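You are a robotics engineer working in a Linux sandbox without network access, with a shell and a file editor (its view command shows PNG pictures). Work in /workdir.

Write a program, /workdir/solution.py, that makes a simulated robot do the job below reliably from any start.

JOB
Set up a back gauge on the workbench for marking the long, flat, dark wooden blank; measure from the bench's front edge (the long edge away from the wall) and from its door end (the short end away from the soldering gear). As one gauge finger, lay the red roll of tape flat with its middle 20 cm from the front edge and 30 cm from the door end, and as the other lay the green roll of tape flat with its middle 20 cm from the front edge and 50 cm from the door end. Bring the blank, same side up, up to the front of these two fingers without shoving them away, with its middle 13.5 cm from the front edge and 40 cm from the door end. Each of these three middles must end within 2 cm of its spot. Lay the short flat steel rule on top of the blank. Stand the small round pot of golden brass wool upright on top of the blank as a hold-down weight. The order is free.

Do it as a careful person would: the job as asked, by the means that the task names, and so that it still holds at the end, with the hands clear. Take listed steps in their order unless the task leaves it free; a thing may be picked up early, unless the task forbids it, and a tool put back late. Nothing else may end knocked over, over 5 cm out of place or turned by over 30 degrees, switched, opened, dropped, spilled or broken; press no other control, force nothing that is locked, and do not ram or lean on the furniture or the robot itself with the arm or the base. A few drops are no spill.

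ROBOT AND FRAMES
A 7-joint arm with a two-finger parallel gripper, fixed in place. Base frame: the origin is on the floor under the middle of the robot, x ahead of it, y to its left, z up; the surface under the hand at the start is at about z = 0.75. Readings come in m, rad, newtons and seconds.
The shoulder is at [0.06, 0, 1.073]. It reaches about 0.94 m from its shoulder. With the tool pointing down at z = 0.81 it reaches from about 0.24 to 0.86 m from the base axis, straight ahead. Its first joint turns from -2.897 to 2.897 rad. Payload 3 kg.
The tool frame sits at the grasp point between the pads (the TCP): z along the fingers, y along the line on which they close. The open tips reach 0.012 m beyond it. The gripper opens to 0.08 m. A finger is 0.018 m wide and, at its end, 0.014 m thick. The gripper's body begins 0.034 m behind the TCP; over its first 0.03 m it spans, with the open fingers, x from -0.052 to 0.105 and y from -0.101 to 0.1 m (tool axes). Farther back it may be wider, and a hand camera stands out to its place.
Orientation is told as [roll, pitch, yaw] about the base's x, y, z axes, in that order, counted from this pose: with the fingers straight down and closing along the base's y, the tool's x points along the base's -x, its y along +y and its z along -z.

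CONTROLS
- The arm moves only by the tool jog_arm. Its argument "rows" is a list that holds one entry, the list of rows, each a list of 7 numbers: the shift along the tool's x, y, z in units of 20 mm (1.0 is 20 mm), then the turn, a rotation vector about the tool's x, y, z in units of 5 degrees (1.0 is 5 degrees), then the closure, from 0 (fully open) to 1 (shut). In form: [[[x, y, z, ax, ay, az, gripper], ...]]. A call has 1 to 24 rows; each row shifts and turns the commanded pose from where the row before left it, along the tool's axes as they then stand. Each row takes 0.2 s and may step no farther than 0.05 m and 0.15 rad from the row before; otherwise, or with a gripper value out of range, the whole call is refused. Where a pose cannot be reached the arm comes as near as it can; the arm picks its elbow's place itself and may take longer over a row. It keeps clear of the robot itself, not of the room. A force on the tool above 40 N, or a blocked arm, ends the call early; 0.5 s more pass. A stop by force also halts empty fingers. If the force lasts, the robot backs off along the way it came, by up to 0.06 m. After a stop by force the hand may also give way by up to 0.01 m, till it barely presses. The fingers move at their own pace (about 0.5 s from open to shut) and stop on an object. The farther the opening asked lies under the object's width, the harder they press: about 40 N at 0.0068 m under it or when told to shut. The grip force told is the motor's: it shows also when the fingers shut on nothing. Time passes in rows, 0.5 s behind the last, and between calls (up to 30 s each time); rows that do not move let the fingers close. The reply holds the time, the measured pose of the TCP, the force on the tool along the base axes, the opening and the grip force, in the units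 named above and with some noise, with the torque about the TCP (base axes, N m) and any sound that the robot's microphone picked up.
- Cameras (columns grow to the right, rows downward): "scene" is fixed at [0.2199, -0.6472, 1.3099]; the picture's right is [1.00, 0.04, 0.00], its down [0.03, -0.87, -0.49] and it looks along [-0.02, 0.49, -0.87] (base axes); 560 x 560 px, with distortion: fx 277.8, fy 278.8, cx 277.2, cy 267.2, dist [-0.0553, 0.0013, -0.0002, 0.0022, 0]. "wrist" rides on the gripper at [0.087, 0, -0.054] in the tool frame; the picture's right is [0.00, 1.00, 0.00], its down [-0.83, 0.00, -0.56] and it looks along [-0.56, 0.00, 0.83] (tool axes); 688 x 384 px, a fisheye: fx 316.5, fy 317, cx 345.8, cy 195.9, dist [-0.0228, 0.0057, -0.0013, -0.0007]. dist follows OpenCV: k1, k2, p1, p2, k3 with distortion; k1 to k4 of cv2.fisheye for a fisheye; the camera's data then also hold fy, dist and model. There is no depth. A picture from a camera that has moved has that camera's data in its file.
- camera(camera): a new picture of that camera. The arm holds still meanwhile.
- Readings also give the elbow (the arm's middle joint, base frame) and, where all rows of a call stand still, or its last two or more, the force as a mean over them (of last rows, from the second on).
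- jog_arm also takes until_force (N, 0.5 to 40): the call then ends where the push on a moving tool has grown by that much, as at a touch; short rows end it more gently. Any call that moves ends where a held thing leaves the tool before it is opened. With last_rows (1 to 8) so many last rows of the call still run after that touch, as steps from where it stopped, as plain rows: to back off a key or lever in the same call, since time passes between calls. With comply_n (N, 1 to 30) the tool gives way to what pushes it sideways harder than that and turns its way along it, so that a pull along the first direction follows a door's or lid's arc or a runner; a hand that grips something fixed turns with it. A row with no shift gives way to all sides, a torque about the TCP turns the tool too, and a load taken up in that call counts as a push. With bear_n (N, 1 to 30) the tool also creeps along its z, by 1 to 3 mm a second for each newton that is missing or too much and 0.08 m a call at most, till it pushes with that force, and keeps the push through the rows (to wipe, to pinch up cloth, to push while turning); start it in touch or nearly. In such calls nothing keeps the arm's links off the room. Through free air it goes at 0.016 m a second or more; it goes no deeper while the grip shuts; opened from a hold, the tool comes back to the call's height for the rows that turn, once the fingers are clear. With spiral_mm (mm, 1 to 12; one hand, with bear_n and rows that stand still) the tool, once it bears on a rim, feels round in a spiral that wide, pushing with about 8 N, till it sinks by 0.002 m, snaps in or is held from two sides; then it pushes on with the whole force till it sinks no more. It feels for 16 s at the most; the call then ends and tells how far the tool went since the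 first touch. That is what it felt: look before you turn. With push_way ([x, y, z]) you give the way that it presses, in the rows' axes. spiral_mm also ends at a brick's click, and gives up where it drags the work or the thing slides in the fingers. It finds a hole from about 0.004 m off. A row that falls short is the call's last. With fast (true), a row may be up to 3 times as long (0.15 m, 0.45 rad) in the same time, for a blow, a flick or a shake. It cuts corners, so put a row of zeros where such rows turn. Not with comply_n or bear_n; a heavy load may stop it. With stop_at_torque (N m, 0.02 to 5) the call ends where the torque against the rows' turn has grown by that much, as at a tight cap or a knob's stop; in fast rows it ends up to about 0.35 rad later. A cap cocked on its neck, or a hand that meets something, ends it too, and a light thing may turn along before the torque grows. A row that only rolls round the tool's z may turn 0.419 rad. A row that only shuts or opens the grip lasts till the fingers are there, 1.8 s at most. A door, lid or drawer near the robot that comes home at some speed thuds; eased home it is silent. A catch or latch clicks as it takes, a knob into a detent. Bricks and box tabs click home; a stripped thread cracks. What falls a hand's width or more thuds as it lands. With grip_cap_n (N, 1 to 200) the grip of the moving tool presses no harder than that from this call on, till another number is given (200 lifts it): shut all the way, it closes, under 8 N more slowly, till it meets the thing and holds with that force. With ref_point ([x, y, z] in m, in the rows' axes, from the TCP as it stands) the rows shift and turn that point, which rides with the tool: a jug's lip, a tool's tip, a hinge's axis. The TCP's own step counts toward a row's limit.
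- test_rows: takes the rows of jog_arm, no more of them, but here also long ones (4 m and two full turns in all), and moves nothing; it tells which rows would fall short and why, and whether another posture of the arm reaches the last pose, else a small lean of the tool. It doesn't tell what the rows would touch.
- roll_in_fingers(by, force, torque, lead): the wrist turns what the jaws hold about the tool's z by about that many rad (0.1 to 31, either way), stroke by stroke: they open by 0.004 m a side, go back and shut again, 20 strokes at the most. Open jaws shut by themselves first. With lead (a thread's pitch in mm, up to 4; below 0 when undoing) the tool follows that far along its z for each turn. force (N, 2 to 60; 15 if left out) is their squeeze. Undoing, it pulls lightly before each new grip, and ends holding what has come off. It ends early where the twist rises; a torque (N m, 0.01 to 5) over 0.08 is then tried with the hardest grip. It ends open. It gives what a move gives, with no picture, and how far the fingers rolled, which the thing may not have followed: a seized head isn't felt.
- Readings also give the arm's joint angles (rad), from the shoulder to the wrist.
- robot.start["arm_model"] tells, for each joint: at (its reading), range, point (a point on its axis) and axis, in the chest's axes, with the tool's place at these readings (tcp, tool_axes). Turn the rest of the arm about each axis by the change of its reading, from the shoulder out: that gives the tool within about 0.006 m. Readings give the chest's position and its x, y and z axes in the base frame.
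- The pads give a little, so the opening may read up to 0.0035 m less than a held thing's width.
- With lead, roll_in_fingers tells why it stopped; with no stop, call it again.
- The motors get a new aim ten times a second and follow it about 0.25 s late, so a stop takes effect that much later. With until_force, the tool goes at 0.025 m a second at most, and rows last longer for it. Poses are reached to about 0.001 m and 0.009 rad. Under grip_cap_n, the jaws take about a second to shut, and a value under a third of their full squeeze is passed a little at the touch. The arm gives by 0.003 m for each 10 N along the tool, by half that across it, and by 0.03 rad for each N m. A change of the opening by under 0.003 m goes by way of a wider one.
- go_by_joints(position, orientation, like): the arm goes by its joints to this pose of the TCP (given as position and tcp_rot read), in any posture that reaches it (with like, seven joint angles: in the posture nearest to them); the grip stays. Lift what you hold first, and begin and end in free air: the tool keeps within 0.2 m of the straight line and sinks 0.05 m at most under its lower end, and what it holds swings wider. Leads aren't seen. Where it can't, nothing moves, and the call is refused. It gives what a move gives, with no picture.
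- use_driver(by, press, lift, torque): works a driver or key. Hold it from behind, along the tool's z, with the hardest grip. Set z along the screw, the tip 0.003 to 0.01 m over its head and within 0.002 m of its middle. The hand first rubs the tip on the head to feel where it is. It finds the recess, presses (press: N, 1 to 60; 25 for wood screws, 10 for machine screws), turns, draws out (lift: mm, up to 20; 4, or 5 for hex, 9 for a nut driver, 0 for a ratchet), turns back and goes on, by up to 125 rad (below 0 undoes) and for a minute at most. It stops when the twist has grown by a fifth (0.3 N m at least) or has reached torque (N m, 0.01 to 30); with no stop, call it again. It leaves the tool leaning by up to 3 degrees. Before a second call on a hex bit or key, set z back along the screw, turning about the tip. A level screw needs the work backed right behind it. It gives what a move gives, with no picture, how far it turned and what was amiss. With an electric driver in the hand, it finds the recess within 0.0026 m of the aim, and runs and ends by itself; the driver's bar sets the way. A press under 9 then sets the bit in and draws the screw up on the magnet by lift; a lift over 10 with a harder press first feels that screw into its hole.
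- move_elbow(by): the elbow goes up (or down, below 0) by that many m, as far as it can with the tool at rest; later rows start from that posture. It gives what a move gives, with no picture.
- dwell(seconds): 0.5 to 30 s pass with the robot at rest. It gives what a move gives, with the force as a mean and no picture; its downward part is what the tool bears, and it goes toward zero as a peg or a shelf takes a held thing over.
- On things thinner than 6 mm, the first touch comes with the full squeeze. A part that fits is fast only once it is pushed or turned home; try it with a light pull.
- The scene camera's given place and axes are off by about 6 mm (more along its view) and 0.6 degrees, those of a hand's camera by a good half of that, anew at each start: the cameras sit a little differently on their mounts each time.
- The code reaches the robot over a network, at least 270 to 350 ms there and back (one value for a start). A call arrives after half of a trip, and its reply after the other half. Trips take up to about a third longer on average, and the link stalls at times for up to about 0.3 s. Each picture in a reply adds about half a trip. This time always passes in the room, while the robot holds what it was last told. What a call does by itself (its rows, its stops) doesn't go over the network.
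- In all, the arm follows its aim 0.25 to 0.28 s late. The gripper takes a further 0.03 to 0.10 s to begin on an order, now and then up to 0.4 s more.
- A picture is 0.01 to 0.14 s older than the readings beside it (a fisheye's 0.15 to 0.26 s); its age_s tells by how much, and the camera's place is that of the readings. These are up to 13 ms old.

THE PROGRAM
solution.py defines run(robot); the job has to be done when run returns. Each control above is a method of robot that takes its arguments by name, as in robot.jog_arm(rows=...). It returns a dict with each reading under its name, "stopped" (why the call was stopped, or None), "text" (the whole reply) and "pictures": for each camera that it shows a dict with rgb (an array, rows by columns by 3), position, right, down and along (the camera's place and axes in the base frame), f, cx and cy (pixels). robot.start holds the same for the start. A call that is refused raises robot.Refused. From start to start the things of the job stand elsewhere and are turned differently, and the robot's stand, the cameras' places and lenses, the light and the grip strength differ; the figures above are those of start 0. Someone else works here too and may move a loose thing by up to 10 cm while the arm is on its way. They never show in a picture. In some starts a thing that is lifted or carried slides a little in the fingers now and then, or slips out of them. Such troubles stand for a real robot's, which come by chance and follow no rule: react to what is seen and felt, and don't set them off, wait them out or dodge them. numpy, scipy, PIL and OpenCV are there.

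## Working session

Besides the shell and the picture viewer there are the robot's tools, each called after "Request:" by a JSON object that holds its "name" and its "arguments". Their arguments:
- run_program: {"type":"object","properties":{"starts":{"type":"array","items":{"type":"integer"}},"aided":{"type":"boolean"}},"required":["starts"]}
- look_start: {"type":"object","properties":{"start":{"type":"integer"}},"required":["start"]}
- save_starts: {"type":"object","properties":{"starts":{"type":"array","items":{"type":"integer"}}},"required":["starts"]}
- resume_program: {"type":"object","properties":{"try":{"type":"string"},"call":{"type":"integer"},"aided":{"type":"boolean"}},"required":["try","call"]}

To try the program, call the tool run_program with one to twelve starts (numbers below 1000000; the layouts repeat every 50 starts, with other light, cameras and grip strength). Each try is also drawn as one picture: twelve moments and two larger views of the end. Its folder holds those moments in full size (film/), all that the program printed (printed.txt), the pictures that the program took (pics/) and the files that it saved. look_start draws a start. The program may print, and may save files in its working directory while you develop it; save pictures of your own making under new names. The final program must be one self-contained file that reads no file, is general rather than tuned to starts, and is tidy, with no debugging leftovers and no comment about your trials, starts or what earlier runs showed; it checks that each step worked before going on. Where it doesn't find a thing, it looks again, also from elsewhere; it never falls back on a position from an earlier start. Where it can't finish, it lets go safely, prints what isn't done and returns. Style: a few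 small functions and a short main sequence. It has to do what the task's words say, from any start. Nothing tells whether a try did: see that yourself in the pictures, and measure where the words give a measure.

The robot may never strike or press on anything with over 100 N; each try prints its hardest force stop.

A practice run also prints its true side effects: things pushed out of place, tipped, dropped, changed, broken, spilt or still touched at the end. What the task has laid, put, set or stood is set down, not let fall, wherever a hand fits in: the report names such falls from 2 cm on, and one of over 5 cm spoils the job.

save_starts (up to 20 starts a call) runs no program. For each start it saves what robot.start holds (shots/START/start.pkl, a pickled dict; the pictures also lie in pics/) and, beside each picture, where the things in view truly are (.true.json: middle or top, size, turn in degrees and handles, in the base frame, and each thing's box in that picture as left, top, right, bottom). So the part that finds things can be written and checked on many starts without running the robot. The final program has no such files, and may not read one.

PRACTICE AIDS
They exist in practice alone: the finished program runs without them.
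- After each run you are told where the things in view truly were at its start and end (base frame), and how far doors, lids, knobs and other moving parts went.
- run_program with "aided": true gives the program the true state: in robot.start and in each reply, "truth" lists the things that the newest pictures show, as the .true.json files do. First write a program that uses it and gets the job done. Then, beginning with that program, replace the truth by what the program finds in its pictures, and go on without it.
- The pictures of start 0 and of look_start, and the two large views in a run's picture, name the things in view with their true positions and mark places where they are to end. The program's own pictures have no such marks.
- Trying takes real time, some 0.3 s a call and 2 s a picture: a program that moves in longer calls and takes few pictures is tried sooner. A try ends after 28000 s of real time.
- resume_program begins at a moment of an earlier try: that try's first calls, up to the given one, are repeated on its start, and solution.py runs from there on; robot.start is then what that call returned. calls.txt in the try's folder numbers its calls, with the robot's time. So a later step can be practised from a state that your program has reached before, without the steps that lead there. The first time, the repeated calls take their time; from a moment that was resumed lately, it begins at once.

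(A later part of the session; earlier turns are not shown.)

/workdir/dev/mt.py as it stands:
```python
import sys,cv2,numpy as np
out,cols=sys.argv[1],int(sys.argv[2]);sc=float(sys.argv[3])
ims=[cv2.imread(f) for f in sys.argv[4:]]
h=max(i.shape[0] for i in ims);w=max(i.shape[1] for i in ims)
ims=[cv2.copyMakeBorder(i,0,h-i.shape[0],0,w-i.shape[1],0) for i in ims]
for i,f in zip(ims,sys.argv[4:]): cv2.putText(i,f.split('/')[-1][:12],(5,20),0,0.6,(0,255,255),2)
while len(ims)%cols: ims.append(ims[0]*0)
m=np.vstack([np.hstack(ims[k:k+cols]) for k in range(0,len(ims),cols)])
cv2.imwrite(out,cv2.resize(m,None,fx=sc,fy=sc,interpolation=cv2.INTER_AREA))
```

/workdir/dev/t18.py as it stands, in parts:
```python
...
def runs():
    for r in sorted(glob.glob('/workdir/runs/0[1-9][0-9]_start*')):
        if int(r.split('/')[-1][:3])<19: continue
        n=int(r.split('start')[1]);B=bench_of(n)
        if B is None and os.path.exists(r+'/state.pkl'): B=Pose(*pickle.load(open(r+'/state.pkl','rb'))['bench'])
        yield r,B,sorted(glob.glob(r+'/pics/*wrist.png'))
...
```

View /workdir/dev/m.png

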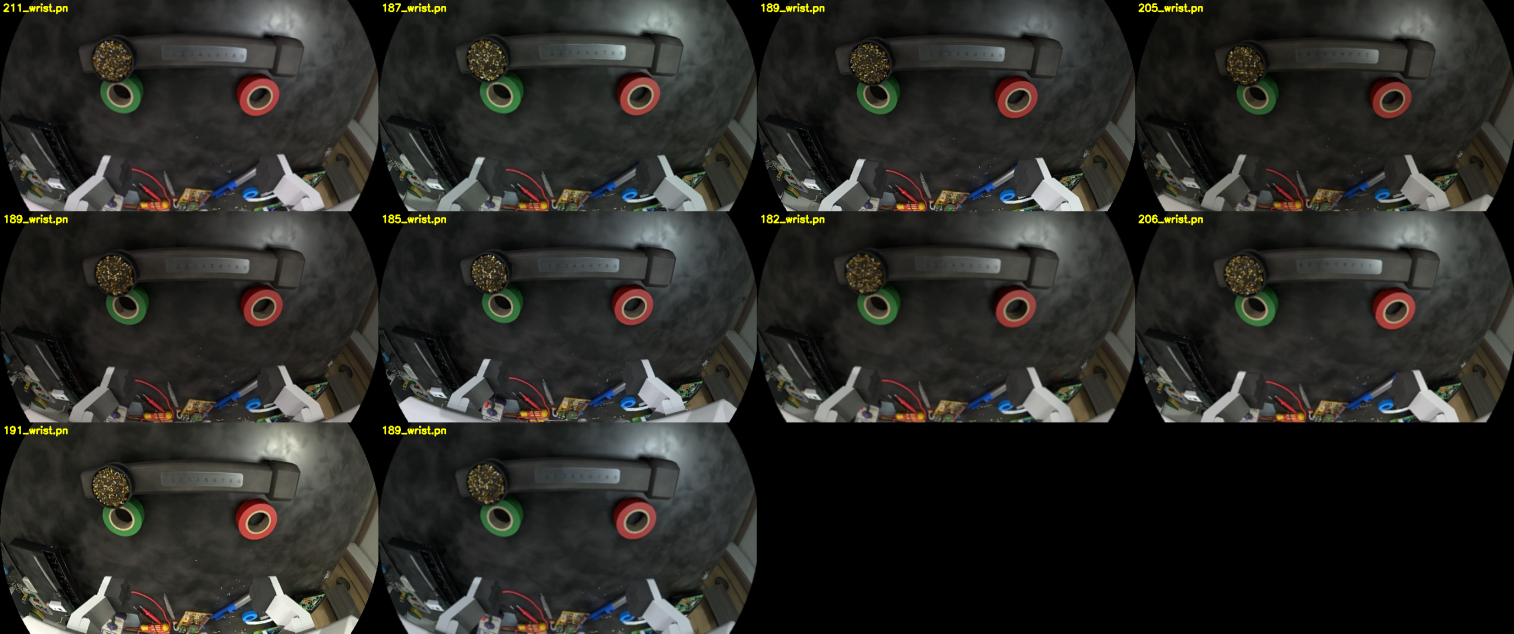

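```bash
cd /workdir; python3 dev/mt.py dev/m2.png 4 0.55 runs/056_start2001/pics/{155,182}_wrist.png runs/056_start2016/pics/{155,177}_wrist.png runs/056_start2038/pics/{157,177}_wrist.png runs/056_start2042/pics/{066,073}_wrist.png
python3 - <<E
for r in ['056_start2001','056_start2016','056_start2038']:
    L=[l.split() for l in open(f'runs/{r}/calls.txt')]
    t=0;o=[]
    for l in L:
        d=float(l[1])-t;t=float(l[1])
        o.append(('\n%s '%l[0] if l[3][0]=='g' else '')+'%s%.1f'%(l[3][0],d))
    print(r,' '.join(o[118:-14]))
E
```

```text
056_start2001 c0.4 
120 g2.0 c0.3 
122 g5.5 c0.4 
124 g1.4 j1.2 c0.3 j2.2 j1.0 j2.7 j1.8 j1.7 j3.8 j5.3 j2.5 j1.1 j1.3 j1.6 j1.3 
139 g2.6 c0.3 
141 g4.6 c0.4 
143 g1.8 c0.3 
145 g8.9 c0.5 
147 g2.0 j1.4 c0.3 j3.0 j1.3 j1.2 j4.6 j1.1 j2.2 j1.1 j1.5 j5.7 j3.3 j1.2 j2.5 j1.1 j1.2 j1.9 j1.8 
166 g2.7
056_start2016 
119 g1.7 c0.3 
121 g9.1 c0.3 
123 g2.2 j1.2 c0.3 j2.9 j1.2 j1.2 j4.5 j1.0 j2.5 j1.0 j2.0 j1.4 
135 g2.7 c0.3 
137 g4.3 c0.3 
139 g6.4 c0.3 
141 g5.8 c0.3 
143 g2.2 j1.2 c0.4 j3.0 j1.1 j1.2 j4.5 j1.0 j2.1 j1.4 j1.4 j3.8 j1.0 j2.4 j1.0 j1.3 j1.8 j1.2 
161 g3.2
056_start2038 
119 g4.9 c0.4 
121 g1.8 c0.4 
123 g9.3 c0.4 
125 g2.3 j1.2 c0.4 j2.4 j1.3 j1.3 j4.2 j1.2 j3.0 j1.2 j2.1 j1.5 
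137 g3.6 c0.4 
139 g4.0 c0.4 
141 g2.1 c0.4 
143 g2.6 j1.4 c0.4 j2.7 j5.8 j1.1 j1.3 j4.6 j1.0 j2.4 j1.2 j1.7 j3.9 j1.1 j2.6 j1.0 j1.4 j1.9 j1.8 
162 g2.8
```

View /workdir/dev/m2.png

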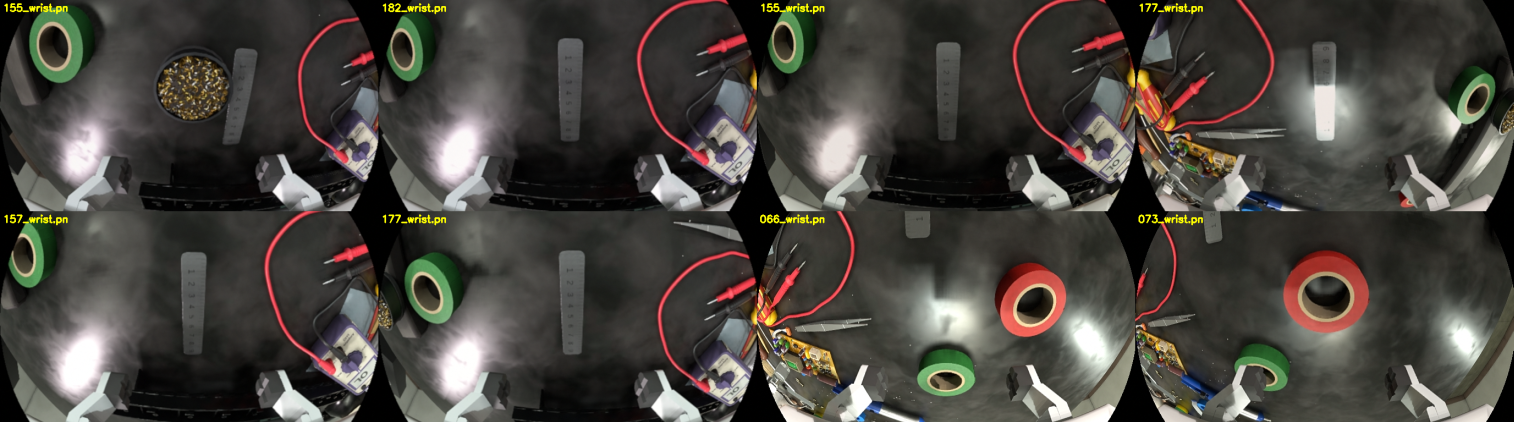

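```bash
cd /workdir; python3 - <<E
L=[l.split() for l in open('runs/056_start2001/calls.txt')]
t=0;o=[]
for l in L:
    d=float(l[1])-t;t=float(l[1])
    o.append(('\n%s '%l[0] if l[3][0]=='g' else '')+'%s%.1f'%(l[3][0],d))
print(' '.join(o[84:140]))
E
cmp solution.py dev/v048_solution.py && echo final in place; python3 -m pyflakes solution.py
```

```text
c0.3 
86 g2.6 j1.4 c0.3 j2.7 j3.5 j1.1 j2.9 j1.3 j1.4 j5.2 j2.1 j2.8 j1.0 j1.4 j2.0 j1.2 
102 g3.0 c0.4 
104 g4.3 j1.3 c0.4 j1.4 j1.2 j2.6 j1.8 j1.3 j1.2 j2.7 j1.6 j1.6 
116 g3.0 c0.3 
118 g4.8 c0.4 
120 g2.0 c0.3 
122 g5.5 c0.4 
124 g1.4 j1.2 c0.3 j2.2 j1.0 j2.7 j1.8 j1.7 j3.8 j5.3 j2.5 j1.1 j1.3 j1.6 j1.3 
139 g2.6 c0.3
final in place
python3.13: No module named pyflakes
```

```bash
cd /workdir; python3 - <<E
import glob,os
for r in sorted(glob.glob('keep/048_start*')+glob.glob('keep/056_start*')):
    L=[l.split() for l in open(f'{r}/calls.txt')]
    t=0;runs=[];cur=[]
    for l in L:
        d=float(l[1])-t;t=float(l[1])
        if l[3][0]=='j': cur.append(round(d,1))
        else:
            if len(cur)>3: runs.append(cur)
            cur=[]
    print(os.path.basename(r),[len(c) for c in runs])
    if len(runs)>5 and r[-4:] in ('1019','1036','1047'):
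        for c in runs[4:]: print('   ',c)
E
```

```text
048_start1003 [11, 11, 11, 11, 13, 12, 15, 12, 15]
048_start1008 [11, 11, 13, 13, 8, 15]
048_start1014 [11, 11, 14, 12, 17]
048_start1019 [12, 11, 13, 13, 12, 12, 15]
    [2.3, 1.0, 1.3, 4.5, 1.0, 2.3, 1.2, 1.2, 1.6, 2.3, 1.7, 1.4]
    [2.8, 5.6, 2.0, 1.1, 4.6, 1.1, 2.4, 1.2, 1.6, 2.9, 1.6, 1.4]
    [4.4, 1.2, 1.2, 4.6, 1.0, 2.4, 1.3, 1.7, 2.4, 1.1, 2.3, 1.0, 1.3, 1.8, 1.8]
048_start1022 [11, 11, 13, 12, 17]
048_start1027 [11, 12, 13, 12, 17]
048_start1031 [11, 11, 13, 12, 17]
048_start1036 [11, 11, 14, 13, 9, 16]
    [2.6, 5.7, 3.7, 1.2, 4.5, 1.1, 3.8, 2.0, 1.4]
    [3.2, 5.6, 1.0, 1.0, 4.7, 1.0, 2.2, 1.2, 1.3, 3.8, 1.0, 2.6, 1.1, 1.2, 1.8, 1.2]
048_start1043 [11, 11, 14, 13, 17]
048_start1047 [11, 11, 14, 12, 8, 8, 15]
    [2.5, 3.3, 1.3, 4.3, 1.0, 3.4, 2.0, 1.4]
    [2.6, 3.3, 1.0, 4.6, 1.0, 2.1, 2.0, 1.5]
    [2.5, 1.3, 1.2, 4.8, 1.0, 2.2, 1.3, 1.3, 3.6, 1.0, 2.4, 1.0, 1.3, 2.0, 1.7]
056_start2001 [11, 12, 13, 9, 12, 16]
056_start2005 [11, 11, 14, 12, 17]
056_start2010 [11, 12, 14, 13, 17]
056_start2016 [11, 11, 13, 13, 9, 15]
056_start2021 [12, 11, 15, 12, 17]
056_start2025 [11, 11, 13, 12, 17]
056_start2033 [11, 11, 13, 12, 17]
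056_start2038 [11, 11, 14, 12, 9, 16]
056_start2042 [11, 11, 13, 13, 17]
056_start2048 [12, 11, 13, 13, 16]
```

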